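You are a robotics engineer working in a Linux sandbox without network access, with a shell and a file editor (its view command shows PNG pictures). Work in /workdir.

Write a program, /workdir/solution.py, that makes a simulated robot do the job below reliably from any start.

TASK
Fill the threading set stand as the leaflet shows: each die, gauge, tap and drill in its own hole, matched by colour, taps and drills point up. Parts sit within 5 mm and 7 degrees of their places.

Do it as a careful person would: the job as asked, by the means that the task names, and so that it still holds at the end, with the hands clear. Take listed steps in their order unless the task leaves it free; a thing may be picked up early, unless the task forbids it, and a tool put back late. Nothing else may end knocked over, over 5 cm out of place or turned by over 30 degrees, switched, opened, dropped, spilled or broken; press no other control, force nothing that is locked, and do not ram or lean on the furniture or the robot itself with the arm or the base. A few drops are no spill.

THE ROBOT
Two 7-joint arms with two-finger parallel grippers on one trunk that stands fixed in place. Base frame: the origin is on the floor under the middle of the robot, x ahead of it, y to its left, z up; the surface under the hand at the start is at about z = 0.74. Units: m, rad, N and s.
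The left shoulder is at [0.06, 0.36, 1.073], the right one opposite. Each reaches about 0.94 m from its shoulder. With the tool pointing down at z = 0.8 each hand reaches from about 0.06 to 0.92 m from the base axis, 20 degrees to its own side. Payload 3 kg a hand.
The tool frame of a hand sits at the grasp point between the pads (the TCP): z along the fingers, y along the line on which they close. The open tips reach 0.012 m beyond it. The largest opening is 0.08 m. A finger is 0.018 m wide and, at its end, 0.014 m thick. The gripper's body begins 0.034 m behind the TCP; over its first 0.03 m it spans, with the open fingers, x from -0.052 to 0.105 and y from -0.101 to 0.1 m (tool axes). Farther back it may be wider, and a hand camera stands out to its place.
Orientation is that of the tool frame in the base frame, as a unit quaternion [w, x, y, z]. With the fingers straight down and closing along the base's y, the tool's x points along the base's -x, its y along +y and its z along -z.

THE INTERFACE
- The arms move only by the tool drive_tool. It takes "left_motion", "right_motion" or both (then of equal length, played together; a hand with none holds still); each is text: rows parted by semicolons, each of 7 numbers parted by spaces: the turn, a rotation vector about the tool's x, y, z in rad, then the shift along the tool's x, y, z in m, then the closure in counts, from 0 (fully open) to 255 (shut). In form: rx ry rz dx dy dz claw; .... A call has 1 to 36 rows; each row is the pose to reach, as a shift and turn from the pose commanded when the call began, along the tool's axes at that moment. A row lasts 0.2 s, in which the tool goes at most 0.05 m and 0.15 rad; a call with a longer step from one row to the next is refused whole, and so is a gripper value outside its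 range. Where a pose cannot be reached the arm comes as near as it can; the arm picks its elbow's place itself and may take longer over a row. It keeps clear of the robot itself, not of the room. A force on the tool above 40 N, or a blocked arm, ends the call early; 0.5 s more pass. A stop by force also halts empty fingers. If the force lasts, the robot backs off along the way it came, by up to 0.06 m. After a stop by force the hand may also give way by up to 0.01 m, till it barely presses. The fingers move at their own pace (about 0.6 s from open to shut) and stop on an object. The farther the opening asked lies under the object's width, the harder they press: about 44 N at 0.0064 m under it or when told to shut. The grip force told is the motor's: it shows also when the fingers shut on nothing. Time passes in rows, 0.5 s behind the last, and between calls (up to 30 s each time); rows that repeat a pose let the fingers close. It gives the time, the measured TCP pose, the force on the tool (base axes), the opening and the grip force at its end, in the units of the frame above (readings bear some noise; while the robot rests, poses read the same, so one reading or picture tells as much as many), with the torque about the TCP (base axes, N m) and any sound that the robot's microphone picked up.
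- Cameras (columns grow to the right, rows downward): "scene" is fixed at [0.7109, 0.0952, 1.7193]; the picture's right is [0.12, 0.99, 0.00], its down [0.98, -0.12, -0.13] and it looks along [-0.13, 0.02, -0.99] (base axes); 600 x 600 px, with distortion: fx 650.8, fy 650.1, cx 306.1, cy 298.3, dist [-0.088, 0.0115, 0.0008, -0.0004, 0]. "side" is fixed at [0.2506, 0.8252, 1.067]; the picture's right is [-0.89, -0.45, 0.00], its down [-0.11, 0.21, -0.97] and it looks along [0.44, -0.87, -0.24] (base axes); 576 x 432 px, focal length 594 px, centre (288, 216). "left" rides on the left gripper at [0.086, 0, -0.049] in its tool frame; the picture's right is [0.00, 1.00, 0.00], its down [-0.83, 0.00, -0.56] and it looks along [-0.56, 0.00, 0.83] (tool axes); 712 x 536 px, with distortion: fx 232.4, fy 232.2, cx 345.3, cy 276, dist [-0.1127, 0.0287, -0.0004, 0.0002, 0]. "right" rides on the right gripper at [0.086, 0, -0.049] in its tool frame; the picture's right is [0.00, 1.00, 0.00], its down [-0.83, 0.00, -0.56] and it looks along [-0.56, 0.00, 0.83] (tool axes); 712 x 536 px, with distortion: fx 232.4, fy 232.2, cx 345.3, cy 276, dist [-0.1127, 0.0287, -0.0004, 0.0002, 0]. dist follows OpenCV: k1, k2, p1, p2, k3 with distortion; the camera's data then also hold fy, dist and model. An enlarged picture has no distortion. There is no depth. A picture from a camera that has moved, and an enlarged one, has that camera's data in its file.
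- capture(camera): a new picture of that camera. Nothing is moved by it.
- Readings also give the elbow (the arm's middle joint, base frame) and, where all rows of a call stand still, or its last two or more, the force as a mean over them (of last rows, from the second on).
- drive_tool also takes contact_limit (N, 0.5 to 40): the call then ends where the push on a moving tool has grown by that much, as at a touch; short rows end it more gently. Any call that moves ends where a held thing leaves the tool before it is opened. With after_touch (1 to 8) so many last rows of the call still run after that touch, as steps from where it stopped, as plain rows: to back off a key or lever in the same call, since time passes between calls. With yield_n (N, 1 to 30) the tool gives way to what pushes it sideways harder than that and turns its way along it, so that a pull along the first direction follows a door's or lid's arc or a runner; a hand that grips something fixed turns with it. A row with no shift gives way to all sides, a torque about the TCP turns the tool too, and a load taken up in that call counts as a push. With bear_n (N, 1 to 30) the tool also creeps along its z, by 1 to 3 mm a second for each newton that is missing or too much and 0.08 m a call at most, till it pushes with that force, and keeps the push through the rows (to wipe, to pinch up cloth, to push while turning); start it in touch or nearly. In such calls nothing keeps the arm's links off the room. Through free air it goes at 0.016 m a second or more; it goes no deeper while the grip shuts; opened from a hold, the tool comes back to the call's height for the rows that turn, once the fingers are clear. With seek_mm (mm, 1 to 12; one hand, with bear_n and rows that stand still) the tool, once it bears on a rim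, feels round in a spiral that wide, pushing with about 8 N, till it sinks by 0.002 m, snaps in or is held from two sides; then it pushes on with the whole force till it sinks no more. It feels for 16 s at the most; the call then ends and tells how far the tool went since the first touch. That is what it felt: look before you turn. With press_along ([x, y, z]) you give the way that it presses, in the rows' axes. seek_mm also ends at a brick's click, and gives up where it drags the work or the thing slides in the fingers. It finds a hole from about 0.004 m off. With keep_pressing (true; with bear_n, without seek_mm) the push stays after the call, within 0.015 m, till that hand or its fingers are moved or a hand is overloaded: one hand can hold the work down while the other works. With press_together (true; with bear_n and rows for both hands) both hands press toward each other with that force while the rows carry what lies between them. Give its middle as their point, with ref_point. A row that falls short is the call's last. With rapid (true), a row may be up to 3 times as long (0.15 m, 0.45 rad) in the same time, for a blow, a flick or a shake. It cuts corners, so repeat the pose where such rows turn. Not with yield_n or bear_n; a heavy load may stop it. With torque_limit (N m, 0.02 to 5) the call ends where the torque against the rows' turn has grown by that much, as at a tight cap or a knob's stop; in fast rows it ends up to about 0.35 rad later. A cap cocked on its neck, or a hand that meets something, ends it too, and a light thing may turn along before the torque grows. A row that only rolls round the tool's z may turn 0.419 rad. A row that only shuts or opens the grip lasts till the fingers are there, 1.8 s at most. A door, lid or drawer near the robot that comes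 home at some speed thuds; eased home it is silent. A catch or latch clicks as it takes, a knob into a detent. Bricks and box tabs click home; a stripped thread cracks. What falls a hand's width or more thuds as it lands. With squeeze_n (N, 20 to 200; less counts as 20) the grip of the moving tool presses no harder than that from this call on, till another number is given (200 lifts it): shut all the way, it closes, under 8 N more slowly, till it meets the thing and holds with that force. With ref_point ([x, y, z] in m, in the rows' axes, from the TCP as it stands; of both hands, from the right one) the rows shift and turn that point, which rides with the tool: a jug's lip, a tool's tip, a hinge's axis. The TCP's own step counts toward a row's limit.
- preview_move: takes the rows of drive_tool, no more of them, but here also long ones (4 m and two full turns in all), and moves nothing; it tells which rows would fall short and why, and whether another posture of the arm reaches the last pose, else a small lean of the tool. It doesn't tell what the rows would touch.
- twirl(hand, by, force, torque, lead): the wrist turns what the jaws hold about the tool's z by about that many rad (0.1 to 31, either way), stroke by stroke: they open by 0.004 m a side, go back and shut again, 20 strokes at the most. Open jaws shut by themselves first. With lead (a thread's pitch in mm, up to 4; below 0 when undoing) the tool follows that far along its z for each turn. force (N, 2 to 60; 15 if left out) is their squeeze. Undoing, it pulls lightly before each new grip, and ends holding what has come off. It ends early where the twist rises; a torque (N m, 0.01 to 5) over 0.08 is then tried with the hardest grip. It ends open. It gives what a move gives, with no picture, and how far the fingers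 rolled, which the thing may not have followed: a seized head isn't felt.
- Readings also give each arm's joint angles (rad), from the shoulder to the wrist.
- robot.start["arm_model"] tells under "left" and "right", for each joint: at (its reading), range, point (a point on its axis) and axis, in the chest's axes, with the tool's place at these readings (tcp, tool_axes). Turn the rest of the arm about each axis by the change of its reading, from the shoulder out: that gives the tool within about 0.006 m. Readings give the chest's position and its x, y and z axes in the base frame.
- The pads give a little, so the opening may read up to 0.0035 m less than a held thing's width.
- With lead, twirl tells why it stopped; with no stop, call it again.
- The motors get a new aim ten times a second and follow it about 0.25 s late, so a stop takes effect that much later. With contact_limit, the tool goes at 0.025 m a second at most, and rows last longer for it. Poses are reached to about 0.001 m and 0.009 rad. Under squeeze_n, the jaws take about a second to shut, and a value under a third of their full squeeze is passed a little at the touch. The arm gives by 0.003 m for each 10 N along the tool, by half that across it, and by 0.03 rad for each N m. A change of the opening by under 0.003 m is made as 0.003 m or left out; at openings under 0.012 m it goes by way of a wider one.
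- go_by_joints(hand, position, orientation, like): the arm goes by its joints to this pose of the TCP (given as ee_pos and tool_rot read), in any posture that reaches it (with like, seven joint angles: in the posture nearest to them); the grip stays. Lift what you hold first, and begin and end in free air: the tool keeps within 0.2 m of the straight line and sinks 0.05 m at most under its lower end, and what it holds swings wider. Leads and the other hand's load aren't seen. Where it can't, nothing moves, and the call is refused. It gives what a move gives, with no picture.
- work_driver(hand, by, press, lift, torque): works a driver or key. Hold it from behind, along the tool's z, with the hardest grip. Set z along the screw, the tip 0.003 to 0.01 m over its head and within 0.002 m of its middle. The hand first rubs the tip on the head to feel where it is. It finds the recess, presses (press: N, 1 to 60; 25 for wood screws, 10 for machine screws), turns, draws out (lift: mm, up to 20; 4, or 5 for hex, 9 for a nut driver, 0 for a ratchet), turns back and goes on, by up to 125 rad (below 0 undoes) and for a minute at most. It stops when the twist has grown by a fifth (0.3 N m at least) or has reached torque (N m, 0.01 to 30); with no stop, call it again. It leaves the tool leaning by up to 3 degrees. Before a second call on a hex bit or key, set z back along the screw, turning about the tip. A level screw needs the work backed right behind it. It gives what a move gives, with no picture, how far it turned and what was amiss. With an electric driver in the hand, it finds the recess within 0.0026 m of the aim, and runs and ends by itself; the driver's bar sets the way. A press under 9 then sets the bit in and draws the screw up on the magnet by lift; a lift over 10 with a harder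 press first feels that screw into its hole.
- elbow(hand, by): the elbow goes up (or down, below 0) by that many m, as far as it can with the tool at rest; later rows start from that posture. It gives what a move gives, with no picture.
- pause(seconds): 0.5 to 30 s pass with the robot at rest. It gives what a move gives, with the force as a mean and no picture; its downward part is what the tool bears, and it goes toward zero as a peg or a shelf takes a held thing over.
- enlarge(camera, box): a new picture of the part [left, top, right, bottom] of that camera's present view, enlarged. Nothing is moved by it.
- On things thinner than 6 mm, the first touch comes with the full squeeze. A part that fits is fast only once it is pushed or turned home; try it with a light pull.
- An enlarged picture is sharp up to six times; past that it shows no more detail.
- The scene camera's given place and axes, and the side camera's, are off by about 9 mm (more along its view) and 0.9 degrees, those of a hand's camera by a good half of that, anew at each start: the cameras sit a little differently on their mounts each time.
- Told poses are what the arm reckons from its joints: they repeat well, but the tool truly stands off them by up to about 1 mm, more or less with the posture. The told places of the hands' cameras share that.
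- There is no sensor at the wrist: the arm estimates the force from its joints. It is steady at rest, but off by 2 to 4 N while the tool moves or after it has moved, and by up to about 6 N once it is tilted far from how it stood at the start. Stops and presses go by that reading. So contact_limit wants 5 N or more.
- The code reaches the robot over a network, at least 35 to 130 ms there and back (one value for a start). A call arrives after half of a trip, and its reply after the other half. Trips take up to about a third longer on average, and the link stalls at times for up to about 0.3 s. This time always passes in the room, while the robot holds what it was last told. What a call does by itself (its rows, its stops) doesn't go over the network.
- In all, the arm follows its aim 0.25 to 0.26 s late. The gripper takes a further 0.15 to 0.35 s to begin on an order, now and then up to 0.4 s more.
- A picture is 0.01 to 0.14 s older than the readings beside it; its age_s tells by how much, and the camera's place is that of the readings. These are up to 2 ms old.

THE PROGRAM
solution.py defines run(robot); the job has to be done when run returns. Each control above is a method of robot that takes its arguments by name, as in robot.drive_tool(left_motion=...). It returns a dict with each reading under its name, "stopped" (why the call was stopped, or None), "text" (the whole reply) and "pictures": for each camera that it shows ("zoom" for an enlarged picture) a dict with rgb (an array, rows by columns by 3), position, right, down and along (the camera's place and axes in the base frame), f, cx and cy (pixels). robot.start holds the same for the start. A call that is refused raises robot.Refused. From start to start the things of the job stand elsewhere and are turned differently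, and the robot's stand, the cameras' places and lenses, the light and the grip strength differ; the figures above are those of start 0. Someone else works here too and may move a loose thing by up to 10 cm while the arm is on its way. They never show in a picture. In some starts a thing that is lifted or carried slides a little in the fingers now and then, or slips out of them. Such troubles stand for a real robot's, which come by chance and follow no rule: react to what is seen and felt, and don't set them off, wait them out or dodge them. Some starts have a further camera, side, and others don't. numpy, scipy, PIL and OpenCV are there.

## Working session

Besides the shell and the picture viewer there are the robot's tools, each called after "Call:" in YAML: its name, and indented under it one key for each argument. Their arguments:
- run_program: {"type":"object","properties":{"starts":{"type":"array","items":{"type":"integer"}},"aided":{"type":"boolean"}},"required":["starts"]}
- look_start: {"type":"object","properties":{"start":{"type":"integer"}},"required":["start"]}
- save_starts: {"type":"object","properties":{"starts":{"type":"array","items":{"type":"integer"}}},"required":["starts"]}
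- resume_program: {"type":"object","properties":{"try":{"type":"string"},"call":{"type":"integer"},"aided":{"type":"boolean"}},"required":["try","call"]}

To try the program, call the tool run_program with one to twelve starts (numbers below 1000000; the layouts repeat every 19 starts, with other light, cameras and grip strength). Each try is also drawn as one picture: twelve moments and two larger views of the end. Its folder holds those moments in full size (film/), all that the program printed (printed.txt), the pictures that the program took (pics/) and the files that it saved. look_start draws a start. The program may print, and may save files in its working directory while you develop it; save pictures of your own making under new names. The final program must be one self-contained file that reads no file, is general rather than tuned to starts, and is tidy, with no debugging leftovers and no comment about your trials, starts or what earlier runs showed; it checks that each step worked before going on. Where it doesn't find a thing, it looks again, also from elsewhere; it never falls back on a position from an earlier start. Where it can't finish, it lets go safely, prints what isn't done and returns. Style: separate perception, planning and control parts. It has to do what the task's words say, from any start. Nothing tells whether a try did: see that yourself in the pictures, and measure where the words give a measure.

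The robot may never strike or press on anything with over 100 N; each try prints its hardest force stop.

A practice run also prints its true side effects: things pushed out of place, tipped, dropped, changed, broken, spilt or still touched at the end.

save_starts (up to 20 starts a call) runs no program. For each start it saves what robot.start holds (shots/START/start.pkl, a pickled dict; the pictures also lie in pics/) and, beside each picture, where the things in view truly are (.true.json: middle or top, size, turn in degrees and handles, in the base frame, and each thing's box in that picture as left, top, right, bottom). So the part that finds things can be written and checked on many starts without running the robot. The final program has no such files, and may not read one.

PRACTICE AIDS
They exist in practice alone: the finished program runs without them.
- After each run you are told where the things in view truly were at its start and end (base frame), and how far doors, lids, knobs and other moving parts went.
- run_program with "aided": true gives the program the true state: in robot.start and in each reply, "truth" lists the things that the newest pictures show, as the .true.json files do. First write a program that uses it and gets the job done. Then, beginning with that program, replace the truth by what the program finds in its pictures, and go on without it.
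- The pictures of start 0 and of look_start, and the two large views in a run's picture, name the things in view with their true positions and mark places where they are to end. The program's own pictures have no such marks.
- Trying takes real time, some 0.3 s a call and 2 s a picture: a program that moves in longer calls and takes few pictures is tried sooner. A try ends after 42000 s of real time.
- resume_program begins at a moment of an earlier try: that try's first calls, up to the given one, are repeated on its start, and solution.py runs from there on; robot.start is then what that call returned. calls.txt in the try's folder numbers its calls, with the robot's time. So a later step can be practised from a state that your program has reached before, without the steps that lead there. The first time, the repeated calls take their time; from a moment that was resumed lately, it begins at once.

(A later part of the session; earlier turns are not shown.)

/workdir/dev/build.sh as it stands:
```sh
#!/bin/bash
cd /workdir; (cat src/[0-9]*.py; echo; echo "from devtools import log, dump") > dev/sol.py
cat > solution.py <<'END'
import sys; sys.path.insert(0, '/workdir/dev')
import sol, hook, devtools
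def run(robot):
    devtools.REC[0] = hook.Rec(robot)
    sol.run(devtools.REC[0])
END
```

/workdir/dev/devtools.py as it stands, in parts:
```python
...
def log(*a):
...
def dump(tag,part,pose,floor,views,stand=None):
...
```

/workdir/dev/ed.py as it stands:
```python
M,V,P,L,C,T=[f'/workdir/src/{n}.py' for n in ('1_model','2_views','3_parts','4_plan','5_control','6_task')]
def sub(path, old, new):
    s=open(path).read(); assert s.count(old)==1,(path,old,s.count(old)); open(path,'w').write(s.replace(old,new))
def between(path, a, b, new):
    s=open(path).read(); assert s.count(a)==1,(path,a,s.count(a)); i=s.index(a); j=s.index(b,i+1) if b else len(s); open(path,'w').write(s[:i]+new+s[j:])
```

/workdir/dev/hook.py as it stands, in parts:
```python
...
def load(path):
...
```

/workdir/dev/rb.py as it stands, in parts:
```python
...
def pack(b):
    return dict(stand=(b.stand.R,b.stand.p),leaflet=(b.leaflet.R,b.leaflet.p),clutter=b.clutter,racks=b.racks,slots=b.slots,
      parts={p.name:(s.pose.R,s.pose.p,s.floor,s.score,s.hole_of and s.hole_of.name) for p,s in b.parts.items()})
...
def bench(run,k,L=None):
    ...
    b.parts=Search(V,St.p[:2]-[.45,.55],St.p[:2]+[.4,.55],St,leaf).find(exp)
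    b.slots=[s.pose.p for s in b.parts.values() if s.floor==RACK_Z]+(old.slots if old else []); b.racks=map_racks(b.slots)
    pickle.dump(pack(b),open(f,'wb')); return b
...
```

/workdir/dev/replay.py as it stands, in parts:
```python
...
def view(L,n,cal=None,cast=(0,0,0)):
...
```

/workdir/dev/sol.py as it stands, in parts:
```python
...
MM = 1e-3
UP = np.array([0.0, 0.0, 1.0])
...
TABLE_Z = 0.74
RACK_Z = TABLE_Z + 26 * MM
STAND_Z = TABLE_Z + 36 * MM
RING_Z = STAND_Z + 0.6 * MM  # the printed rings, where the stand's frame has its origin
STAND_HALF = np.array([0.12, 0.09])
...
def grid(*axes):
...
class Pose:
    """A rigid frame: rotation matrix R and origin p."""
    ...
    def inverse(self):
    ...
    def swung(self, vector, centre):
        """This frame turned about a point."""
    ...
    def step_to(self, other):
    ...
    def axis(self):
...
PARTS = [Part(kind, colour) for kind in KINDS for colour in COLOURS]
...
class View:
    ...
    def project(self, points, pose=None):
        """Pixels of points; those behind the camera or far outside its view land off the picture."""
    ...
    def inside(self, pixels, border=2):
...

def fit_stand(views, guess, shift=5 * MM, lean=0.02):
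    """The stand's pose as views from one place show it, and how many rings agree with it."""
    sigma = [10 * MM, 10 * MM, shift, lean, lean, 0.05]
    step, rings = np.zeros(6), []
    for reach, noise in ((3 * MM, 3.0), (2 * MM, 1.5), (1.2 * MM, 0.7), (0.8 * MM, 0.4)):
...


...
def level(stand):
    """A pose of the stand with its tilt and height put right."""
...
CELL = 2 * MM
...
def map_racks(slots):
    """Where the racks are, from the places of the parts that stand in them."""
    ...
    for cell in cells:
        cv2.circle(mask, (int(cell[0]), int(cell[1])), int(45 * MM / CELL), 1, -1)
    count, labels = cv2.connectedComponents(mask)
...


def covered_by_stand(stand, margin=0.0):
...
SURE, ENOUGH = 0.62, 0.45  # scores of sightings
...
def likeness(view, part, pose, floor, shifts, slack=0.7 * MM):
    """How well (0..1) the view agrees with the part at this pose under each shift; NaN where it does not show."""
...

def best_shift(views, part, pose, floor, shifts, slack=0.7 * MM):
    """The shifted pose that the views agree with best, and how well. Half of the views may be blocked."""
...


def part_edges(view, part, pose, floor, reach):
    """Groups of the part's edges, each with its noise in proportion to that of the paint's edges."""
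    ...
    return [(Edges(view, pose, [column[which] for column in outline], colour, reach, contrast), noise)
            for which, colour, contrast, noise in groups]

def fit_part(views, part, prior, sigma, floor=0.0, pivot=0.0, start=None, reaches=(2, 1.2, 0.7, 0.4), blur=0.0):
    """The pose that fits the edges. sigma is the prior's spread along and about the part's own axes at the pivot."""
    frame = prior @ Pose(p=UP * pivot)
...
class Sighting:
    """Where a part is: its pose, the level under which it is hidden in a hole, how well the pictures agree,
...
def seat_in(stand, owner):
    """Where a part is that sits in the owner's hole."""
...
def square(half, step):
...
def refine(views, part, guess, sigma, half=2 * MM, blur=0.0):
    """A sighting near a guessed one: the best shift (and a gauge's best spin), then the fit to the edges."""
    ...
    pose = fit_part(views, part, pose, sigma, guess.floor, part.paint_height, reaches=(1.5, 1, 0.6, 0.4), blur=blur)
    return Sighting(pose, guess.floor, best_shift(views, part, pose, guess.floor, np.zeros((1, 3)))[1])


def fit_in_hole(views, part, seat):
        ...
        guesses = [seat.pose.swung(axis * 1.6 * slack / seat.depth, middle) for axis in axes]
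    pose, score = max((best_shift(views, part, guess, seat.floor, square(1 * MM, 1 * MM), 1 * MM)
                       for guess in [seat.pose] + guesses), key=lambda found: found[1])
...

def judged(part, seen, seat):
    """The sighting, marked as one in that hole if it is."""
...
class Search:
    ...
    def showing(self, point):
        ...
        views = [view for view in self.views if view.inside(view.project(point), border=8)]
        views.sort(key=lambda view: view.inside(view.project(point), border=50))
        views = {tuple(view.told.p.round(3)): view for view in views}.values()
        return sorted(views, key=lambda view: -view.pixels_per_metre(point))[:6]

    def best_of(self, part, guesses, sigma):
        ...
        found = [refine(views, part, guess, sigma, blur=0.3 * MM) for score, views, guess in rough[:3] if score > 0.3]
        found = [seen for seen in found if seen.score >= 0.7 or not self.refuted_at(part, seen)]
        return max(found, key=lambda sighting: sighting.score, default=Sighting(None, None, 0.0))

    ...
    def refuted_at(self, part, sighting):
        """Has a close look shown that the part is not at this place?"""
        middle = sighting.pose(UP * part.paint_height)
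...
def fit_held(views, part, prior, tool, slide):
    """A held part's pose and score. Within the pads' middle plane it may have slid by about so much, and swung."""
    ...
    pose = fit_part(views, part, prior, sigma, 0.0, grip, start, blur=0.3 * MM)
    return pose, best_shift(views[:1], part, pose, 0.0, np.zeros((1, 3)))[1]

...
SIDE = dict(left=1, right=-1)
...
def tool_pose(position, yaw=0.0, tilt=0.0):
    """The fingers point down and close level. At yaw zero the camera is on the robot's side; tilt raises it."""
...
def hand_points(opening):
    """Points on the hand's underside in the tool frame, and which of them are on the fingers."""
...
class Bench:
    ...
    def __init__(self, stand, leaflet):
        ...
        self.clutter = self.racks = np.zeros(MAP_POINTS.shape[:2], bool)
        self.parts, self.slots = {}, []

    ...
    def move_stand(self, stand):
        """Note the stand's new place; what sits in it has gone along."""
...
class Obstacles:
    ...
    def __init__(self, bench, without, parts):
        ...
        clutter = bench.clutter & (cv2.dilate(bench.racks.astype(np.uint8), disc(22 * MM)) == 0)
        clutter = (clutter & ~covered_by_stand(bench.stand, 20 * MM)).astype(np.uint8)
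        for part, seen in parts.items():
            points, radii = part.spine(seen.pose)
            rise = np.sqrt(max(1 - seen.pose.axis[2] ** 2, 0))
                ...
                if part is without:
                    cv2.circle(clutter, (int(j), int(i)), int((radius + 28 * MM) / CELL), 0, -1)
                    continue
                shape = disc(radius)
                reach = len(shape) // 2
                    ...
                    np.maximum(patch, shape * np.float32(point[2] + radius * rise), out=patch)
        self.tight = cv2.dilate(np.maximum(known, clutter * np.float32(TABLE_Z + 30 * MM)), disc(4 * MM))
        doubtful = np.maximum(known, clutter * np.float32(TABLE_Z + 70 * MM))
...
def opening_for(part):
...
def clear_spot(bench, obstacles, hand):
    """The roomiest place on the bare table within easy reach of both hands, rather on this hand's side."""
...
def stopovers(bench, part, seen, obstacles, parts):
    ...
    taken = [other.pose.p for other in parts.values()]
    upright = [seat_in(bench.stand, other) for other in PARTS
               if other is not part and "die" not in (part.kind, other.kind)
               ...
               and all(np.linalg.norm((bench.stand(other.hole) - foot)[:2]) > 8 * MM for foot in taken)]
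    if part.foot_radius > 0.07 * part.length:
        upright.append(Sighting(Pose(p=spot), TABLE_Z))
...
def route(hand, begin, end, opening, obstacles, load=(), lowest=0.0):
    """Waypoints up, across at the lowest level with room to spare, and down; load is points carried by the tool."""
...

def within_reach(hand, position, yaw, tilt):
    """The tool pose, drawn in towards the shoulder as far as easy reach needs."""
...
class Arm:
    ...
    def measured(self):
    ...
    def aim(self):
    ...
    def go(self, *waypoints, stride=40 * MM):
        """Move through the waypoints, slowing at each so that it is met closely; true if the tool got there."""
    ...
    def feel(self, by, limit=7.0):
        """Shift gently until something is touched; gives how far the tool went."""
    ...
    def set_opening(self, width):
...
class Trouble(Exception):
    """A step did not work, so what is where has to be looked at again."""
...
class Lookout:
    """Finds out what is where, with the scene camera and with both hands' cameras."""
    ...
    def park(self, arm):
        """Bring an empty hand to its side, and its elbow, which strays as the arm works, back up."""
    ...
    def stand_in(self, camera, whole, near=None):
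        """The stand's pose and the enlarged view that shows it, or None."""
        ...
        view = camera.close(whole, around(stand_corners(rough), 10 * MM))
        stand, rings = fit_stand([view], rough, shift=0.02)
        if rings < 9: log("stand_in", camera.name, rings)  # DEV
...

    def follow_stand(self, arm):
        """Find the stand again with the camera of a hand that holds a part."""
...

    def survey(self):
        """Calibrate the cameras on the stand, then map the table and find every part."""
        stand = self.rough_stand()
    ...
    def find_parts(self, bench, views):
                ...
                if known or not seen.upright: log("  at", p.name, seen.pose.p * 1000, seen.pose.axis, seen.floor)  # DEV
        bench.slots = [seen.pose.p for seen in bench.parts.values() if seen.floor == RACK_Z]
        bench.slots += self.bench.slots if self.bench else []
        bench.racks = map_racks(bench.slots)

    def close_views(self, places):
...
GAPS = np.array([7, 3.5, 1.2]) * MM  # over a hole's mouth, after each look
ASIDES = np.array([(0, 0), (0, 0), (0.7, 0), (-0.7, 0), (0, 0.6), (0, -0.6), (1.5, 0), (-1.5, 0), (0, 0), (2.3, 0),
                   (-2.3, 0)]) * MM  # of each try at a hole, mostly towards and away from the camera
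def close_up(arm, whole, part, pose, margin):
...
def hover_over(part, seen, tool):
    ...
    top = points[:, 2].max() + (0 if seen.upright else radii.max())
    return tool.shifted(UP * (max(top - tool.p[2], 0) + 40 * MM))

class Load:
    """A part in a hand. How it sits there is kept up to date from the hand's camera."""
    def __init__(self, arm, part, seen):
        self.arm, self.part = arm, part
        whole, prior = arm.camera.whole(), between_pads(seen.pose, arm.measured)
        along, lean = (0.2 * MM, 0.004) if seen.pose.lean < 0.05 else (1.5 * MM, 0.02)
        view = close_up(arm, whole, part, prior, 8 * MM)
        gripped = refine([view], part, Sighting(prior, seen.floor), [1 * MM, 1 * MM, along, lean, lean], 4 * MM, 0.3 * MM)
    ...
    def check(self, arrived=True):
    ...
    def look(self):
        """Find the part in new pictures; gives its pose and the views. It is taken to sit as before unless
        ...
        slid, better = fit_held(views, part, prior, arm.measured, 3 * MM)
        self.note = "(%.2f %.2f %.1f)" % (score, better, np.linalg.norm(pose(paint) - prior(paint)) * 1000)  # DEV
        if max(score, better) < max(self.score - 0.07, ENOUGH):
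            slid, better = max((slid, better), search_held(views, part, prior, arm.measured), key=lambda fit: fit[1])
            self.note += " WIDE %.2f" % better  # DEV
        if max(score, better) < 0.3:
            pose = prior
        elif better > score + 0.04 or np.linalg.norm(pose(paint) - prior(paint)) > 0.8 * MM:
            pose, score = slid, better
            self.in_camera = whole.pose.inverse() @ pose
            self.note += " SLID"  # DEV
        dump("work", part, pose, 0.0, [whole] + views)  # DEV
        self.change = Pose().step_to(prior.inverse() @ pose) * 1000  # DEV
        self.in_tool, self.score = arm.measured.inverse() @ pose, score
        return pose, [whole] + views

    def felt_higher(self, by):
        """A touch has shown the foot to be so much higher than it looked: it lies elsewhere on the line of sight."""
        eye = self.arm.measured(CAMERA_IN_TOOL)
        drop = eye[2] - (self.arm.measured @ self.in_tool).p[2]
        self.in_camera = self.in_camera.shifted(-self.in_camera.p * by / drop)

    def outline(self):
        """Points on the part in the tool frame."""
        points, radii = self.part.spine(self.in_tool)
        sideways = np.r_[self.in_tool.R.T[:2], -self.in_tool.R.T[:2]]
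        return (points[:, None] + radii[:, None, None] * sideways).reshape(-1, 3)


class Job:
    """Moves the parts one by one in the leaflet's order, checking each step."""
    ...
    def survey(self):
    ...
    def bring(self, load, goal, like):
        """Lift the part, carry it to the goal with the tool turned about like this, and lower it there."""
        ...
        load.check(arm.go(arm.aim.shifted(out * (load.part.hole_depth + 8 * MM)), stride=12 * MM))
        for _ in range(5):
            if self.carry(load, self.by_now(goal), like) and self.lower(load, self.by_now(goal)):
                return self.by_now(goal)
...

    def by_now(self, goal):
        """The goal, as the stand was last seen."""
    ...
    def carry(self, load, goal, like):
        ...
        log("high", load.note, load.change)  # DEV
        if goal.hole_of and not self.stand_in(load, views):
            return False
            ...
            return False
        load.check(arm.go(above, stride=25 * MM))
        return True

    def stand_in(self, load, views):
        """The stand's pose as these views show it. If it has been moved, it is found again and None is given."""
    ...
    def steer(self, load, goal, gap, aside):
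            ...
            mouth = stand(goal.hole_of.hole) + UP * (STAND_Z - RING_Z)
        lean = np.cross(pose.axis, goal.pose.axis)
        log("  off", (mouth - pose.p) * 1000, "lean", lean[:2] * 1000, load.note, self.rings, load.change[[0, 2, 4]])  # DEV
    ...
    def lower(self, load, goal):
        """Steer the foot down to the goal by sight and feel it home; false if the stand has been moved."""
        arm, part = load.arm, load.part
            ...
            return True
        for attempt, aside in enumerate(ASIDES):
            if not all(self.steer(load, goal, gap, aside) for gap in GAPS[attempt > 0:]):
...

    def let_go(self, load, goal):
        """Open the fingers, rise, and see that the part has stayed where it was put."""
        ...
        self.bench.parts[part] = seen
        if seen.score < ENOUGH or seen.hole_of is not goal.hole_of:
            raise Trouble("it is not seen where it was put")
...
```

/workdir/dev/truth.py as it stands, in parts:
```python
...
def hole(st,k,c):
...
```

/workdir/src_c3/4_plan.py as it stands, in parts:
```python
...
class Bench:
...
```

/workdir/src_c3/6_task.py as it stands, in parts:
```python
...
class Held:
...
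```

```bash
cd /workdir/dev && python - <<'E'
from ed import *
# ---- views
sub(V,'''def fit_stand(views, guess, shift=5 * MM, lean=0.02):
    """The stand's pose as views from one place show it, and how many rings agree with it."""
    sigma = [10 * MM, 10 * MM, shift, lean, lean, 0.05]
''','''def fit_stand(views, guess, known):
    """The stand's pose as views from one place show it, and how many rings agree with it."""
    sigma = [2 * MM, 2 * MM, 1 * MM, 0.004, 0.004, 0.006] if known else [10 * MM, 10 * MM, 20 * MM, 0.02, 0.02, 0.05]
''')
sub(V,"int(45 * MM / CELL), 1, -1)","int(70 * MM / CELL), 1, -1)")
# ---- parts
between(P,'def best_shift(','def part_edges(','''def best_shift(views, part, pose, floor, shifts=np.zeros((1, 3)), slack=0.7 * MM, share=0.5):
    """The shifted pose that the views agree with best, and how well. Only a share of the views need be unblocked."""
    scores = -np.sort(-np.array([likeness(view, part, pose, floor, shifts, slack) for view in views]), 0)
    count = np.maximum(np.ceil(np.sum(~np.isnan(scores), 0) * share), min(len(views), 2))
    mean = np.sum(np.nan_to_num(scores) * (np.arange(len(views))[:, None] < count), 0) / count
    return pose.shifted(shifts[mean.argmax()]), mean.max()


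''')
sub(P,"            for which, colour, contrast, noise in groups]\n\ndef","            for which, colour, contrast, noise in groups]\n\n\ndef")
sub(P,"best_shift(views, part, pose, guess.floor, np.zeros((1, 3)))[1])","best_shift(views, part, pose, guess.floor)[1])")
between(P,"    pose, score = max((best_shift(views, part, guess, seat.floor, square(1 * MM","def judged(",'''    rough = [best_shift(views, part, guess, seat.floor, square(1 * MM, 1 * MM), 1 * MM, share=1)
             for guess in [seat.pose] + guesses]
    if max(score for _, score in rough) < 0.2:
        return Sighting(seat.pose, seat.floor, 0.0)
    straight, leaning = (refine(views, part, Sighting(pose, seat.floor), [0.5 * MM, 0.5 * MM, 0.1 * MM, 0.02, 0.02],
                                blur=0.3 * MM) for pose, _ in (rough[0], max(rough[1:], key=lambda found: found[1])))
    if_straight, if_leaning = (best_shift(views, part, seen.pose, seat.floor, share=1)[1] for seen in (straight, leaning))
    return judged(part, leaning if if_leaning > if_straight + 0.015 else straight, seat)


''')
sub(P,'''        views.sort(key=lambda view: view.inside(view.project(point), border=50))
        views = {tuple(view.told.p.round(3)): view for view in views}.values()
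''','''        views.sort(key=lambda view: not view.inside(view.project(point), border=50))
        views = [view for k, view in enumerate(views)
                 if all(np.linalg.norm(view.told.p - other.told.p) > 5 * MM for other in views[:k])]
''')
sub(P,'''        found = [seen for seen in found if seen.score >= 0.7 or not self.refuted_at(part, seen)]
''','''        for seen in found:
            seen.score -= 0.15 * self.refuted_at(part, seen)
''')
sub(P,'"""Has a close look shown that the part is not at this place?"""','"""Has a close look failed to show the part at this place?"""')
between(P,"    return pose, best_shift(views[:1], part, pose, 0.0, np.zeros((1, 3)))[1]",None,'''    return pose, best_shift(views[:1], part, pose, 0.0)[1]


def search_held(side, own, part, prior, tool):
    """The same wherever it sits between the pads, from a view across them and one from the hand's own camera."""
    height = prior.inverse()(tool.p)[2]
    shifts = grid(np.arange(-12, 12.1, 1.5) * MM, [0], np.arange(-30, 18.1, 1.5) * MM) @ prior.R.T
    rough = [best_shift([side], part, prior.swung(tool.R[:, 1] * swing, prior(UP * height)), 0.0, shifts, 1.2 * MM)
             for swing in np.arange(-0.6, 0.61, 0.04)]
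    rough.sort(key=lambda found: -found[1])
    sigma = [5 * MM, 0.7 * MM, 5 * MM, 0.01, 0.1, 0.05 if part.kind == "gauge" else 1e-4]
    poses = [fit_part([side], part, pose, sigma, 0.0, height, reaches=(3, 2, 1), blur=0.3 * MM) for pose, _ in rough[:4]]
    poses = [fit_part([side, own], part, pose, sigma, 0.0, height, blur=0.3 * MM) for pose in poses]
    return max((best_shift([side, own], part, pose, 0.0, slack=1 * MM) for pose in poses), key=lambda found: found[1])
''')
# ---- plan
sub(L,"self.parts, self.slots = {}, []","self.parts, self.slots = {}, {}  # sightings of the parts now, and of each in its rack")
sub(L,'''        clutter = (clutter & ~covered_by_stand(bench.stand, 20 * MM)).astype(np.uint8)
''','''        clutter = (clutter & ~covered_by_stand(bench.stand, 20 * MM)).astype(np.uint8)
        certain = clutter.copy()
''')
sub(L,'''                    cv2.circle(clutter, (int(j), int(i)), int((radius + 28 * MM) / CELL), 0, -1)
''','''                    cv2.circle(clutter, (int(j), int(i)), int((radius + 28 * MM) / CELL), 0, -1)
                    cv2.circle(certain, (int(j), int(i)), int((radius + 45 * MM) / CELL), 0, -1)
''')
sub(L,"np.maximum(known, clutter * np.float32(TABLE_Z + 30 * MM))","np.maximum(known, certain * np.float32(TABLE_Z + 30 * MM))")
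between(L,"    upright = [seat_in(bench.stand, other) for other in PARTS","    if part.foot_radius > 0.07",'''    holes = [(other, seat_in(bench.stand, other)) for other in PARTS if other is not part] + list(bench.slots.items())
    upright = [hole for other, hole in holes
               if "die" not in (part.kind, other.kind) and 0 <= other.foot_radius - part.foot_radius < 2.1 * MM
               and all(np.linalg.norm((hole.pose.p - foot)[:2]) > 8 * MM for foot in taken)]
''')
sub(L,'''def within_reach(''','''def side_look(hand, tool):
    """Where a hand holds up its part, tilted as it is, and where the other hand's camera sees across its pads."""
    place = np.array([0.45, 0.02 * SIDE[hand], 1.07])
    return (tool_pose(place, 0.0, np.arcsin(tool.R[2, 0])),
            tool_pose(place + [0, -0.18 * SIDE[hand], 0.02], SIDE[hand] * np.pi / 2, -np.pi / 4))


def within_reach(''')
# ---- task
between(T,"    def follow_stand(self, arm):","    def survey(self):\n        \"\"\"Calibrate",'''    def follow_stand(self):
        """Look for the stand with the cameras where they are; true if it has been moved."""
        for camera in [arm.camera for arm in self.arms.values()] + [self.scene]:
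            found = self.stand_in(camera, camera.whole())
            if found:
                step = self.bench.stand.step_to(level(found[0]))
                log("follow", camera.name, step * 1000)  # DEV
                moved = np.linalg.norm(step[:2]) + abs(step[5]) * STAND_HALF[0] > 3 * MM
                if moved:
                    self.bench.move_stand(level(found[0]))
                return moved
        return False

''')
sub(T,"fit_stand([view], rough, shift=0.02)","fit_stand([view], rough, known=False)")
sub(T,'''        bench.slots = [seen.pose.p for seen in bench.parts.values() if seen.floor == RACK_Z]
        bench.slots += self.bench.slots if self.bench else []
        bench.racks = map_racks(bench.slots)
''','''        bench.slots = {part: Sighting(seen.pose, RACK_Z) for part, seen in bench.parts.items() if seen.floor == RACK_Z}
        bench.slots.update(self.bench.slots if self.bench else {})
        bench.racks = map_racks([slot.pose.p for slot in bench.slots.values()])
''')
sub(T,'''    return tool.shifted(UP * (max(top - tool.p[2], 0) + 40 * MM))''','''    gap = 26 * MM if seen.upright and part.kind != "die" else 40 * MM  # a long part's paint has to stay in view
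    return tool.shifted(UP * (max(top - tool.p[2], 0) + gap))''')
sub(T,"        self.arm, self.part = arm, part\n","        self.arm, self.part = arm, part\n        self.in_doubt = self.inspected = False\n        self.misses = 0  # tries at a hole since its place in the fingers was last known\n")
between(T,"        self.note = \"(%.2f %.2f %.1f)\"","    def felt_higher",'''        self.note = "(%.2f %.2f %.1f)" % (score, better, np.linalg.norm(pose(paint) - prior(paint)) * 1000)  # DEV
        shifted = better > score + 0.05 or np.linalg.norm(pose(paint) - prior(paint)) > 1.1 * MM
        self.in_doubt = part.kind != "die" and (shifted or score < self.score - 0.2)
        if max(score, better) < 0.3:
            pose = prior
        elif shifted:
            pose, score = slid, better
            self.in_camera = whole.pose.inverse() @ pose
        self.note += " SLID" * int(shifted) + " DOUBT" * int(self.in_doubt)  # DEV
        dump("work", part, pose, 0.0, [whole] + views)  # DEV
        self.change = Pose().step_to(prior.inverse() @ pose) * 1000  # DEV
        self.in_tool, self.score = arm.measured.inverse() @ pose, score
        return pose, [whole] + views

    def look_across(self, viewer):
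        """Find the part with the other hand's camera as well, which shows what the hand's own cannot."""
        whole = self.arm.camera.whole()
        prior = whole.pose @ self.in_camera
        own = close_up(self.arm, whole, self.part, prior, 12 * MM)
        side = close_up(viewer, viewer.camera.whole(), self.part, prior, 30 * MM)
        pose, score = search_held(side, own, self.part, prior, self.arm.measured)
        dump("side", self.part, pose, 0.0, [side, own])  # DEV
        log("ACROSS", round(score, 2), Pose().step_to(prior.inverse() @ pose) * 1000)  # DEV
        if score >= ENOUGH:
            pose, self.score = fit_held([own], self.part, pose, self.arm.measured, 0.3 * MM)
            self.in_camera, self.in_tool = whole.pose.inverse() @ pose, self.arm.measured.inverse() @ pose
        self.in_doubt, self.inspected, self.misses = False, True, 0

''')
sub(T,'''        for _ in range(5):
            if self.carry(''','''        for _ in range(6):
            if load.in_doubt:
                self.inspect(load)
            if self.carry(''')
sub(T,'''    def by_now(self, goal):''','''    def inspect(self, load):
        """Hold the part up before the other hand's camera."""
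        arm = load.arm
        viewer, = (other for other in self.arms.values() if other is not arm)
        held_up, across = side_look(arm.hand, arm.aim)
        load.check(arm.go(*route(arm.hand, arm.aim, held_up, arm.opening, self.bench.obstacles(), load.outline(),
                                 arm.aim.p[2] + 30 * MM)))
        viewer.go(across)
        load.look_across(viewer)
        self.lookout.park(viewer)

    def by_now(self, goal):''')
between(T,"        if goal.hole_of and not self.stand_in(load, views):","        load.check(arm.go(above, stride",'''        if load.in_doubt or np.linalg.norm(load.in_tool.p - foot) > 4 * MM or goal.hole_of and not self.stand_in(views):
            return False
''')
between(T,"    def stand_in(self, load, views):","        lean = np.cross(pose.axis, goal.pose.axis)",'''    def stand_in(self, views):
        """The stand's pose as these views show it. If it has been moved, it is found again and None is given."""
        stand, rings = fit_stand(views, self.bench.stand, known=True)
        self.rings = "%d %.1f" % (rings, (stand.p[2] - RING_Z) * 1000)  # DEV
        if np.linalg.norm(stand.p - self.bench.stand.p) > 3 * MM or not rings:
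            stand, rings = self.bench.stand, 0
        if rings < 3: log("RINGS", self.rings)  # DEV
        if rings < 3 and self.lookout.follow_stand():
            return None
        if rings >= 7:
            self.bench.move_stand(level(stand))
        return stand

    def steer(self, load, goal, gap, aside):
        """Look, and bring the foot upright to a gap over the goal's mouth; false if the way has to change."""
        pose, views = load.look()
        if load.in_doubt:
            log("  doubt", load.note, load.change)  # DEV
            return False
        mouth = goal.pose.p + UP * goal.depth
        if goal.hole_of:
            stand = self.stand_in(views)
            if not stand:
                return False
            mouth = stand(goal.hole_of.hole) + UP * (STAND_Z - RING_Z)
''')
sub(T,'"""Steer the foot down to the goal by sight and feel it home; false if the stand has been moved."""','"""Steer the foot down to the goal by sight and feel it home; false if the way has to change."""')
between(T,"        for attempt, aside in enumerate(ASIDES):","    def let_go(",'''        gaps = GAPS
        while load.misses < len(ASIDES):
            if not all(self.steer(load, goal, gap, ASIDES[load.misses]) for gap in gaps):
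                return False
            sunk = arm.feel(-UP * (GAPS[-1] + goal.depth + 8 * MM)) - GAPS[-1]
            log("sunk", part.name, round(sunk * 1000, 1), arm.force)  # DEV
            load.check()
            if part.kind == "die":
                enough = 1 * MM if load.misses < 2 else -2 * MM  # the fingertips may meet the stand first
            else:
                enough = 9 * MM if load.inspected and load.misses else goal.depth - 4 * MM
            if sunk > enough:
                return True
            load.check(arm.go(arm.aim.shifted(UP * (max(sunk, 0) + 6 * MM)), stride=12 * MM))
            load.misses, gaps = load.misses + 1, GAPS[1:]
            if part.kind != "die" and 1.6 * MM < abs(sunk) < 4 * MM:
                load.felt_higher(0.7 * sunk)
            if part.kind != "die" and not load.inspected and (sunk >= 4 * MM or load.misses > 2):
                load.in_doubt = True
                return False
        raise Trouble("it did not go into the hole")

    def set_back(self, load, origin, like):
        """Return a part to where it was taken or, failing that, lay it down on the bare table."""
        load.misses = 0
        try:
            self.bring(load, origin, like)
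            self.bench.parts[load.part] = origin
        except Trouble:
            if load.held:
                self.lay_down(load)
        load.arm.set_opening(opening_for(load.part) - 3 * MM)

    def lay_down(self, load):
        """Lower the part onto a clear spot, a slender one as nearly lying as the wrist allows."""
        arm, obstacles = load.arm, self.bench.obstacles()
        upright_at = np.arctan2(load.in_tool.axis[0], -load.in_tool.axis[2])
        tilt = upright_at if load.part.kind == "die" else np.radians(-50 if upright_at > 0 else 50)
        tool = tool_pose(clear_spot(self.bench, obstacles, arm.hand), 0.0, tilt)
        lowest = tool(np.r_[hand_points(arm.opening)[0], load.outline()])[:, 2].min()
        above = tool.shifted(UP * (TABLE_Z + 30 * MM - lowest))
        arm.go(*route(arm.hand, arm.aim, above, arm.opening, obstacles, load.outline()))
        arm.feel(-UP * 0.1, limit=6)

''')
sub(T,'''        if seen.score < ENOUGH or seen.hole_of is not goal.hole_of:''','''        if seen.score < (SURE if part.kind == "gauge" else ENOUGH) or seen.hole_of is not goal.hole_of:''')
E
sed -i 's/fit_stand(\[\(s\?v\)\],rough,shift=.02)/fit_stand([\1],rough,False)/' replay.py
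sed -i 's/b.slots=\[s.pose.p for s in b.parts.values() if s.floor==RACK_Z\]+(old.slots if old else \[\]); b.racks=map_racks(b.slots)/b.slots={p:Sighting(s.pose,RACK_Z) for p,s in b.parts.items() if s.floor==RACK_Z}; b.slots.update(old.slots if old else {}); b.racks=map_racks([s.pose.p for s in b.slots.values()])/; s/slots=b.slots,/slots={p.name:(s.pose.R,s.pose.p) for p,s in b.slots.items()},/; s/d\[.racks.\],d\[.slots.\]/d["racks"],{BY[n]:Sighting(Pose(*x),RACK_Z) for n,x in d["slots"].items()}/' rb.py; rm /tmp/bench_*
bash build.sh; python t40.py | cut -c1-90; python -c "
from sol import *
for t in (-.5,0,.4):
    T=tool_pose([0,0,0],0,t); a=(T.inverse()@Pose()).axis; print(t,np.arctan2(a[0],-a[2]),np.arcsin(T.R[2,0]))"
```

```text
018_start18 1 blue die 6 * 0.84 lean 2.7 off [ 0.75 -0.15  0.06] | flat 0.84 lean 2.7 off 
018_start18 2 yellow die 6 * 0.86 lean 2.3 off [1.01 0.4  0.23] | flat 0.86 lean 2.3 off [
018_start18 2 blue die 6 * 0.85 lean 2.7 off [ 0.65 -0.12  0.04] | flat 0.85 lean 2.7 off 
018_start18 2 green die 6 * 0.91 lean 2.3 off [ 1.19 -0.04 -0.14] | flat 0.91 lean 2.4 off
018_start11 1 yellow die 6 * 0.91 lean 2.1 off [0.79 0.3  0.21] | flat 0.91 lean 2.1 off [
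018_start11 1 blue die 6 * 0.90 lean 1.8 off [ 0.48 -0.54  0.01] | flat 0.90 lean 1.7 off 
018_start11 1 red die 6 * 0.91 lean 2.5 off [-0.33  0.23 -0.04] | flat 0.91 lean 2.5 off [
018_start11 1 green die 6 * 0.89 lean 1.8 off [-0.29 -0.28 -0.06] | flat 0.90 lean 1.8 off
018_start11 2 yellow die 6 * 0.91 lean 2.1 off [0.81 0.32 0.21] | flat 0.91 lean 2.1 off [
018_start11 2 blue die 6 * 0.91 lean 2.2 off [ 0.6  -0.46  0.05] | flat 0.91 lean 2.2 off 
018_start11 2 red die 6 * 0.91 lean 2.5 off [-0.32  0.18 -0.06] | flat 0.91 lean 2.5 off [
018_start11 2 green die 6 * 0.89 lean 2.1 off [-0.19 -0.3  -0.04] | flat 0.89 lean 2.1 off
018_start11 5 yellow die 6 * 0.91 lean 2.1 off [0.8  0.34 0.19] | flat 0.91 lean 2.1 off [
018_start11 5 blue die 6 * 0.90 lean 1.9 off [ 0.54 -0.51  0.01] | flat 0.90 lean 1.9 off 
018_start11 5 red die 6 * 0.90 lean 2.4 off [-0.37  0.17 -0.07] | flat 0.90 lean 2.4 off [
018_start11 5 green die 6 * 0.88 lean 2.0 off [-0.24 -0.32 -0.05] | flat 0.88 lean 2.0 off
013_start1 2 yellow die 6 * 0.79 lean 2.4 off [ 0.77 -0.15  0.15] | flat 0.79 lean 2.4 off
013_start1 2 green die 6 * 0.87 lean 2.2 off [ 0.76  0.72 -0.02] | flat 0.87 lean 2.2 off 
013_start1 3 yellow die 6 * 0.80 lean 2.1 off [ 0.68 -0.26  0.16] | flat 0.80 lean 2.1 off
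013_start1 3 blue die 6 * 0.89 lean 2.3 off [ 0.47 -0.71  0.04] | flat 0.89 lean 2.3 off [
013_start1 3 green die 6 * 0.87 lean 2.2 off [0.7  0.62 0.03] | flat 0.87 lean 2.2 off [0.
013_start1 4 yellow die 6 * 0.81 lean 1.8 off [ 0.63 -0.15  0.15] | flat 0.81 lean 1.8 off
013_start1 4 blue die 6 * 0.87 lean 2.4 off [ 0.52 -0.68  0.  ] | flat 0.87 lean 2.4 off [
013_start1 4 red die 6 * 0.91 lean 2.0 off [ 0.21  0.28 -0.07] | flat 0.91 lean 2.0 off [ 
013_start1 4 green die 6 * 0.88 lean 2.5 off [ 0.8   0.79 -0.02] | flat 0.88 lean 2.5 off 
-0.5 -0.5 -0.5
0 0.0 0.0
0.4 0.39999999999999997 0.39999999999999997
```

```bash
cd /workdir/dev && cat > build.sh <<'E'
#!/bin/bash
cd /workdir; (cat src/[0-9]*.py; echo; echo "from devtools import log, dump") > dev/sol.py
cat > solution.py <<END
import sys; sys.path.insert(0, '/workdir/dev')
import sol, hook, devtools, patch
def run(robot):
    devtools.REC[0] = hook.Rec(robot)
    patch.apply(sol, "$1".split(","))
    sol.run(devtools.REC[0])
END
E
cat > patch.py <<'E'
"""Development-only changes of behaviour."""
import pickle, numpy as np, devtools
def pack(b):
    return dict(stand=(b.stand.R,b.stand.p),leaflet=(b.leaflet.R,b.leaflet.p),clutter=b.clutter,racks=b.racks,slots={p.name:(s.pose.R,s.pose.p) for p,s in b.slots.items()},
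      parts={p.name:(s.pose.R,s.pose.p,s.floor,s.score,s.hole_of and s.hole_of.name) for p,s in b.parts.items()})
def apply(sol, names):
    survey=sol.Lookout.survey
    def saved(self):
        survey(self); pickle.dump(pack(self.bench),open('bench_%d.pkl'%devtools.REC[0].n,'wb'))
    sol.Lookout.survey=saved
    if 'inspect' in names:
        init=sol.Load.__init__
        def forced(self,arm,part,seen):
            init(self,arm,part,seen); self.in_doubt=part.kind!='die'
        sol.Load.__init__=forced
E
bash build.sh inspect; python -m pyflakes sol.py 2>/dev/null | head
```

```text
(no output)
```

Call:
run_program:
  starts: [30,22]
  aided: true

```text
start 30: the program ran to its end; ended at 1802 s after 1649 calls; force stops 0; side effects: none; picture: runs/019_start30/film.png
truly, at the start (base frame, m): threading set stand middle [0.761, -0.037, 0.758], turned -82.0 degrees; yellow-banded round die middle [0.623, -0.253, 0.77], turned -101.0 degrees; thread plug gauge middle [0.759, 0.137, 0.779], turned -91.0 degrees; yellow-banded thread tap middle [0.788, -0.313, 0.78], turned -101.0 degrees; yellow-banded drill bit middle [0.875, 0.134, 0.798], turned -91.0 degrees; blue-banded round die middle [0.701, 0.164, 0.771], turned -91.0 degrees; thread plug gauge middle [0.731, -0.302, 0.781], turned -101.0 degrees; blue-banded thread tap middle [0.818, 0.187, 0.784], turned -91.0 degrees; blue-banded drill bit middle [0.855, -0.274, 0.802], turned -101.0 degrees; red-banded round die middle [0.643, 0.165, 0.773], turned -91.0 degrees; thread plug gauge middle [0.741, -0.251, 0.783], turned -101.0 degrees; red-banded thread tap middle [0.817, 0.135, 0.788], turned -91.0 degrees; red-banded drill bit middle [0.845, -0.325, 0.81], turned -101.0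 degrees; green-banded round die middle [0.679, -0.265, 0.775], turned -101.0 degrees; thread plug gauge middle [0.744, 0.25, 0.779], turned -123.0 degrees; green-banded thread tap middle [0.798, -0.262, 0.795], turned -101.0 degrees
truly, at the end (base frame, m): threading set stand middle [0.761, -0.037, 0.758], turned -82.0 degrees; yellow-banded round die middle [0.698, 0.041, 0.776], turned -68.0 degrees; thread plug gauge middle [0.747, 0.049, 0.789], turned -129.0 degrees; yellow-banded thread tap middle [0.784, 0.053, 0.79], turned -68.0 degrees; yellow-banded drill bit middle [0.821, 0.059, 0.808], turned -135.0 degrees; blue-banded round die middle [0.706, -0.017, 0.776], turned -106.0 degrees; thread plug gauge middle [0.755, -0.009, 0.791], turned -50.0 degrees; blue-banded thread tap middle [0.792, -0.004, 0.794], turned -45.0 degrees; blue-banded drill bit middle [0.829, 0.001, 0.812], turned -2.0 degrees; red-banded round die middle [0.714, -0.074, 0.778], turned 114.0 degrees; thread plug gauge middle [0.763, -0.067, 0.793], turned -170.0 degrees; red-banded thread tap middle [0.8, -0.061, 0.798], turned -81.0 degrees; red-banded drill bit middle [0.837, -0.056, 0.82], turned -125.0 degrees; green-banded round die middle [0.723, -0.131, 0.78], turned -2.0 degrees; thread plug gauge middle [0.772, -0.123, 0.795], turned 155.0 degrees; green-banded thread tap middle [0.808, -0.119, 0.805], turned -24.0 degrees
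green drill: the arm was stopped on its way
Not in their holes: green drill

start 22: the program ran to its end; ended at 3432 s after 3262 calls; force stops 0; side effects: none; picture: runs/019_start22/film.png
truly, at the start (base frame, m): threading set stand middle [0.779, 0.131, 0.758], turned 87.0 degrees; yellow-banded round die middle [0.554, -0.094, 0.77], turned -95.0 degrees; thread plug gauge middle [0.767, 0.296, 0.779], turned -90.0 degrees; yellow-banded thread tap middle [0.725, -0.134, 0.78], turned -95.0 degrees; yellow-banded drill bit middle [0.883, 0.296, 0.798], turned -90.0 degrees; blue-banded round die middle [0.709, 0.322, 0.771], turned -90.0 degrees; thread plug gauge middle [0.667, -0.13, 0.781], turned -95.0 degrees; blue-banded thread tap middle [0.825, 0.348, 0.784], turned -90.0 degrees; blue-banded drill bit middle [0.787, -0.087, 0.802], turned -95.0 degrees; red-banded round die middle [0.651, 0.322, 0.773], turned -90.0 degrees; thread plug gauge middle [0.672, -0.078, 0.783], turned -95.0 degrees; red-banded thread tap middle [0.825, 0.296, 0.788], turned -90.0 degrees; red-banded drill bit middle [0.783, -0.139, 0.81], turned -95.0 degrees; green-banded round die middle [0.612, -0.099, 0.775], turned -95.0 degrees; thread plug gauge middle [0.777, 0.426, 0.75], turned 8.0 degrees; green-banded thread tap middle [0.729, -0.083, 0.795], turned -95.0 degrees
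truly, at the end (base frame, m): threading set stand middle [0.779, 0.131, 0.758], turned 87.0 degrees; yellow-banded round die middle [0.827, 0.042, 0.776], turned -162.0 degrees; thread plug gauge middle [0.777, 0.044, 0.789], turned -109.0 degrees; yellow-banded thread tap middle [0.739, 0.046, 0.79], turned -158.0 degrees; yellow-banded drill bit middle [0.702, 0.048, 0.808], turned 5.0 degrees; blue-banded round die middle [0.83, 0.1, 0.776], turned 125.0 degrees; thread plug gauge middle [0.78, 0.102, 0.791], turned -65.0 degrees; blue-banded thread tap middle [0.742, 0.104, 0.794], turned -55.0 degrees; blue-banded drill bit middle [0.705, 0.106, 0.812], turned -112.0 degrees; red-banded round die middle [0.832, 0.157, 0.778], turned 130.0 degrees; thread plug gauge middle [0.783, 0.16, 0.793], turned 1.0 degrees; red-banded thread tap middle [0.745, 0.162, 0.798], turned -105.0 degrees; red-banded drill bit middle [0.708, 0.164, 0.82], turned -112.0 degrees; green-banded round die middle [0.836, 0.215, 0.78], turned -65.0 degrees; thread plug gauge middle [0.408, -0.032, 0.75], turned 5.0 degrees; green-banded thread tap middle [0.748, 0.22, 0.805], turned 45.0 degrees
blue die: it is not where it was seen
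green gauge: it did not go into the hole
green gauge: it did not go into the hole
green gauge: it did not stay in one place
green gauge: it is no longer in the fingers
green drill: it is no longer in the fingers
green drill: the fingers did not get hold of it
green drill: the arm was stopped on its way
green drill: it is no longer in the fingers
Not in their holes: green gauge
```

```bash
cd /workdir; grep -E "leg |ACROSS|sunk|TROUBLE|NO WAY|STOPPED|RINGS|follow|doubt|DOUBT|placed 0\.[0-6]|hover 0\.[0-6]|found" runs/019_start30/dev.txt | cut -c1-150 | awk 'NR>9'
```

```text
[199 209s] leg yellow gauge left 0.5 tilt 0 
[203 213s] leg yellow gauge left 0.5 tilt 0 
[218 234s] ACROSS 0.75 [  0.03  -0.17   0.25  -2.28  -9.84 -38.  ]
[237 261s] sunk yellow gauge 18.4 [-0.8 -1.3 -0.9]
[242 265s] leg green gauge left 5.1 tilt 40 
[257 286s] ACROSS 0.7 [-1.56  1.47  0.02 21.76 18.63  6.89]
[277 315s] sunk green gauge 20.7 [-2.9  0.1  0.6]
[285 321s] leg red gauge right 1.3 tilt 0 
[302 343s] ACROSS 0.71 [  0.43  -0.15   0.39   0.71 -17.93 -16.98]
[321 370s] sunk red gauge 20.1 [-0.8 -0.5  0.6]
[326 374s] leg blue gauge right 0.8 tilt -10 
[341 394s] ACROSS 0.67 [-0.45  0.05  0.26  1.33 -1.22  2.05]
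[360 422s] sunk blue gauge 19.8 [-0.2  0.  -0.1]
[365 434s] leg green tap right 1.0 tilt 10 
[380 453s] ACROSS 0.74 [-0.2   0.12  0.22 -2.14 -1.86 -0.28]
[400 478s] sunk green tap 23.1 [-1.2 -0.6  0.4]
[405 483s] leg yellow tap right 3.3 tilt -30 
[421 503s] ACROSS 0.74 [-3.61  0.13  1.01 -1.93 -0.04  0.01]
[440 525s] sunk yellow tap 21.2 [-0.3 -0.9 -0.5]
[448 534s] leg blue tap left 2.6 tilt -20 
[463 553s] ACROSS 0.8 [-1.18 -0.51 -0.    3.28 13.86  0.36]
[482 578s] sunk blue tap 16.6 [-1.2  0.1  1.7]
[486 582s]   doubt (0.87 0.87 1.3) SLID DOUBT [  2.77  -0.05  -0.54   0.62 -33.73  -0.  ]
[492 591s] ACROSS 0.77 [-2.21 -0.37  1.16 -2.48 15.17 -0.27]
[511 615s] sunk blue tap 22.0 [-0.4  0.2  0.3]
[516 620s] leg red tap left 2.8 tilt -30 
[531 642s] ACROSS 0.78 [-0.88 -0.11 -0.05  3.96  7.9  -0.22]
[550 671s] sunk red tap 21.5 [-0.9 -1.1  1.2]
[558 686s] leg blue drill right 2.5 tilt -30 
[573 706s] ACROSS 0.85 [-0.38  0.42  0.44  1.3   5.83  0.2 ]
[592 729s] sunk blue drill 18.2 [ 0.  -0.7 -0.5]
[596 736s] placed 0.69 [  0.38   0.29  -0.    13.39 -16.88]
[597 736s] leg red drill right 1.5 tilt -20 
[600 739s] hover 0.65 [ 0.12  0.02  0.02  0.12  0.25 -0.  ]
[612 755s] ACROSS 0.83 [-0.18 -0.44  0.7  -5.8   3.82  0.53]
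[631 784s] sunk red drill 22.6 [ 0.3 -1.2 -0.1]
[639 795s] leg green drill left 5.3 tilt -50 
[652 815s] ACROSS 0.88 [ 0.34  0.55 -0.16  2.39 -4.88  0.15]
[654 822s] STOPPED left [-119.47   41.87   13.27    5.11   -9.1   215.93] None
[655 823s] STOPPED left [ -1.27   1.01 -19.7   -7.6   -4.6   -0.53] None
[656 824s] STOPPED left [  248.79  -169.53   243.47  -411.75 -1698.51  -359.71] None
[659 832s] TROUBLE green drill the arm was stopped on its way
[661 837s] STOPPED left [ 204.06 -341.85  -57.13  -65.48 -474.26 -262.58] None
[735 899s] found 0.92* 0.87* 0.77* 0.89* 0.97* 0.75* 0.88* 0.90* 0.62* 0.63* 0.67* 0.61* 0.83 0.66* 0.68* 0.46
[744 913s] found 0.92* 0.87* 0.77* 0.89* 0.97* 0.75* 0.88* 0.90* 0.62* 0.63* 0.67* 0.61* 0.83 0.66* 0.68* 0.52
[810 981s] found 0.92* 0.87* 0.77* 0.89* 0.97* 0.75* 0.88* 0.90* 0.62* 0.63* 0.67* 0.61* 0.83 0.66* 0.68* 0.53
[897 1069s] found 0.92* 0.87* 0.77* 0.89* 0.97* 0.75* 0.88* 0.90* 0.62* 0.63* 0.67* 0.61* 0.83 0.66* 0.68* 0.53
[897 1070s] NO WAY green drill
[900 1076s] leg yellow drill left 1.9 tilt -30 
[915 1094s] ACROSS 0.89 [ 0.27 -0.35 -0.16 -0.47  8.73 -0.22]
[934 1118s] sunk yellow drill 23.0 [-0.8 -0.9  1.3]
[938 1126s] NO WAY green drill
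[1013 1188s] found 0.91* 0.87* 0.78* 0.87* 0.98* 0.77* 0.88* 0.89* 0.64* 0.62* 0.65* 0.58* 0.73* 0.66* 0.67* 0.49
[1022 1203s] found 0.91* 0.87* 0.78* 0.87* 0.98* 0.77* 0.88* 0.89* 0.64* 0.62* 0.65* 0.58* 0.73* 0.66* 0.67* 0.54
[1088 1267s] found 0.91* 0.87* 0.78* 0.87* 0.98* 0.77* 0.88* 0.89* 0.64* 0.62* 0.65* 0.58* 0.73* 0.66* 0.67* 0.52
[1175 1347s] found 0.91* 0.87* 0.78* 0.87* 0.98* 0.77* 0.88* 0.89* 0.64* 0.62* 0.65* 0.58* 0.73* 0.66* 0.67* 0.52
[1175 1348s] NO WAY green drill
[1249 1410s] found 0.89* 0.87* 0.76* 0.87* 0.97* 0.76* 0.89* 0.90* 0.64* 0.61* 0.67* 0.62* 0.74* 0.66* 0.67* 0.49
[1258 1424s] found 0.89* 0.87* 0.76* 0.87* 0.97* 0.76* 0.89* 0.90* 0.64* 0.61* 0.67* 0.62* 0.74* 0.66* 0.67* 0.52
[1324 1485s] found 0.89* 0.87* 0.76* 0.87* 0.97* 0.76* 0.89* 0.90* 0.64* 0.61* 0.67* 0.62* 0.74* 0.66* 0.67* 0.54
[1411 1564s] found 0.89* 0.87* 0.76* 0.87* 0.97* 0.76* 0.89* 0.90* 0.64* 0.61* 0.67* 0.62* 0.74* 0.66* 0.67* 0.54
[1411 1565s] NO WAY green drill
[1485 1626s] found 0.90* 0.87* 0.76* 0.87* 0.98* 0.75* 0.91* 0.90* 0.62* 0.63* 0.66* 0.61* 0.74* 0.66* 0.67* 0.50
[1494 1640s] found 0.90* 0.87* 0.76* 0.87* 0.98* 0.75* 0.91* 0.90* 0.62* 0.63* 0.66* 0.61* 0.74* 0.66* 0.67* 0.53
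[1560 1702s] found 0.90* 0.87* 0.76* 0.87* 0.98* 0.75* 0.91* 0.90* 0.62* 0.63* 0.66* 0.61* 0.74* 0.66* 0.67* 0.53
[1647 1784s] found 0.90* 0.87* 0.76* 0.87* 0.98* 0.75* 0.91* 0.90* 0.62* 0.63* 0.66* 0.61* 0.74* 0.66* 0.67* 0.53
```

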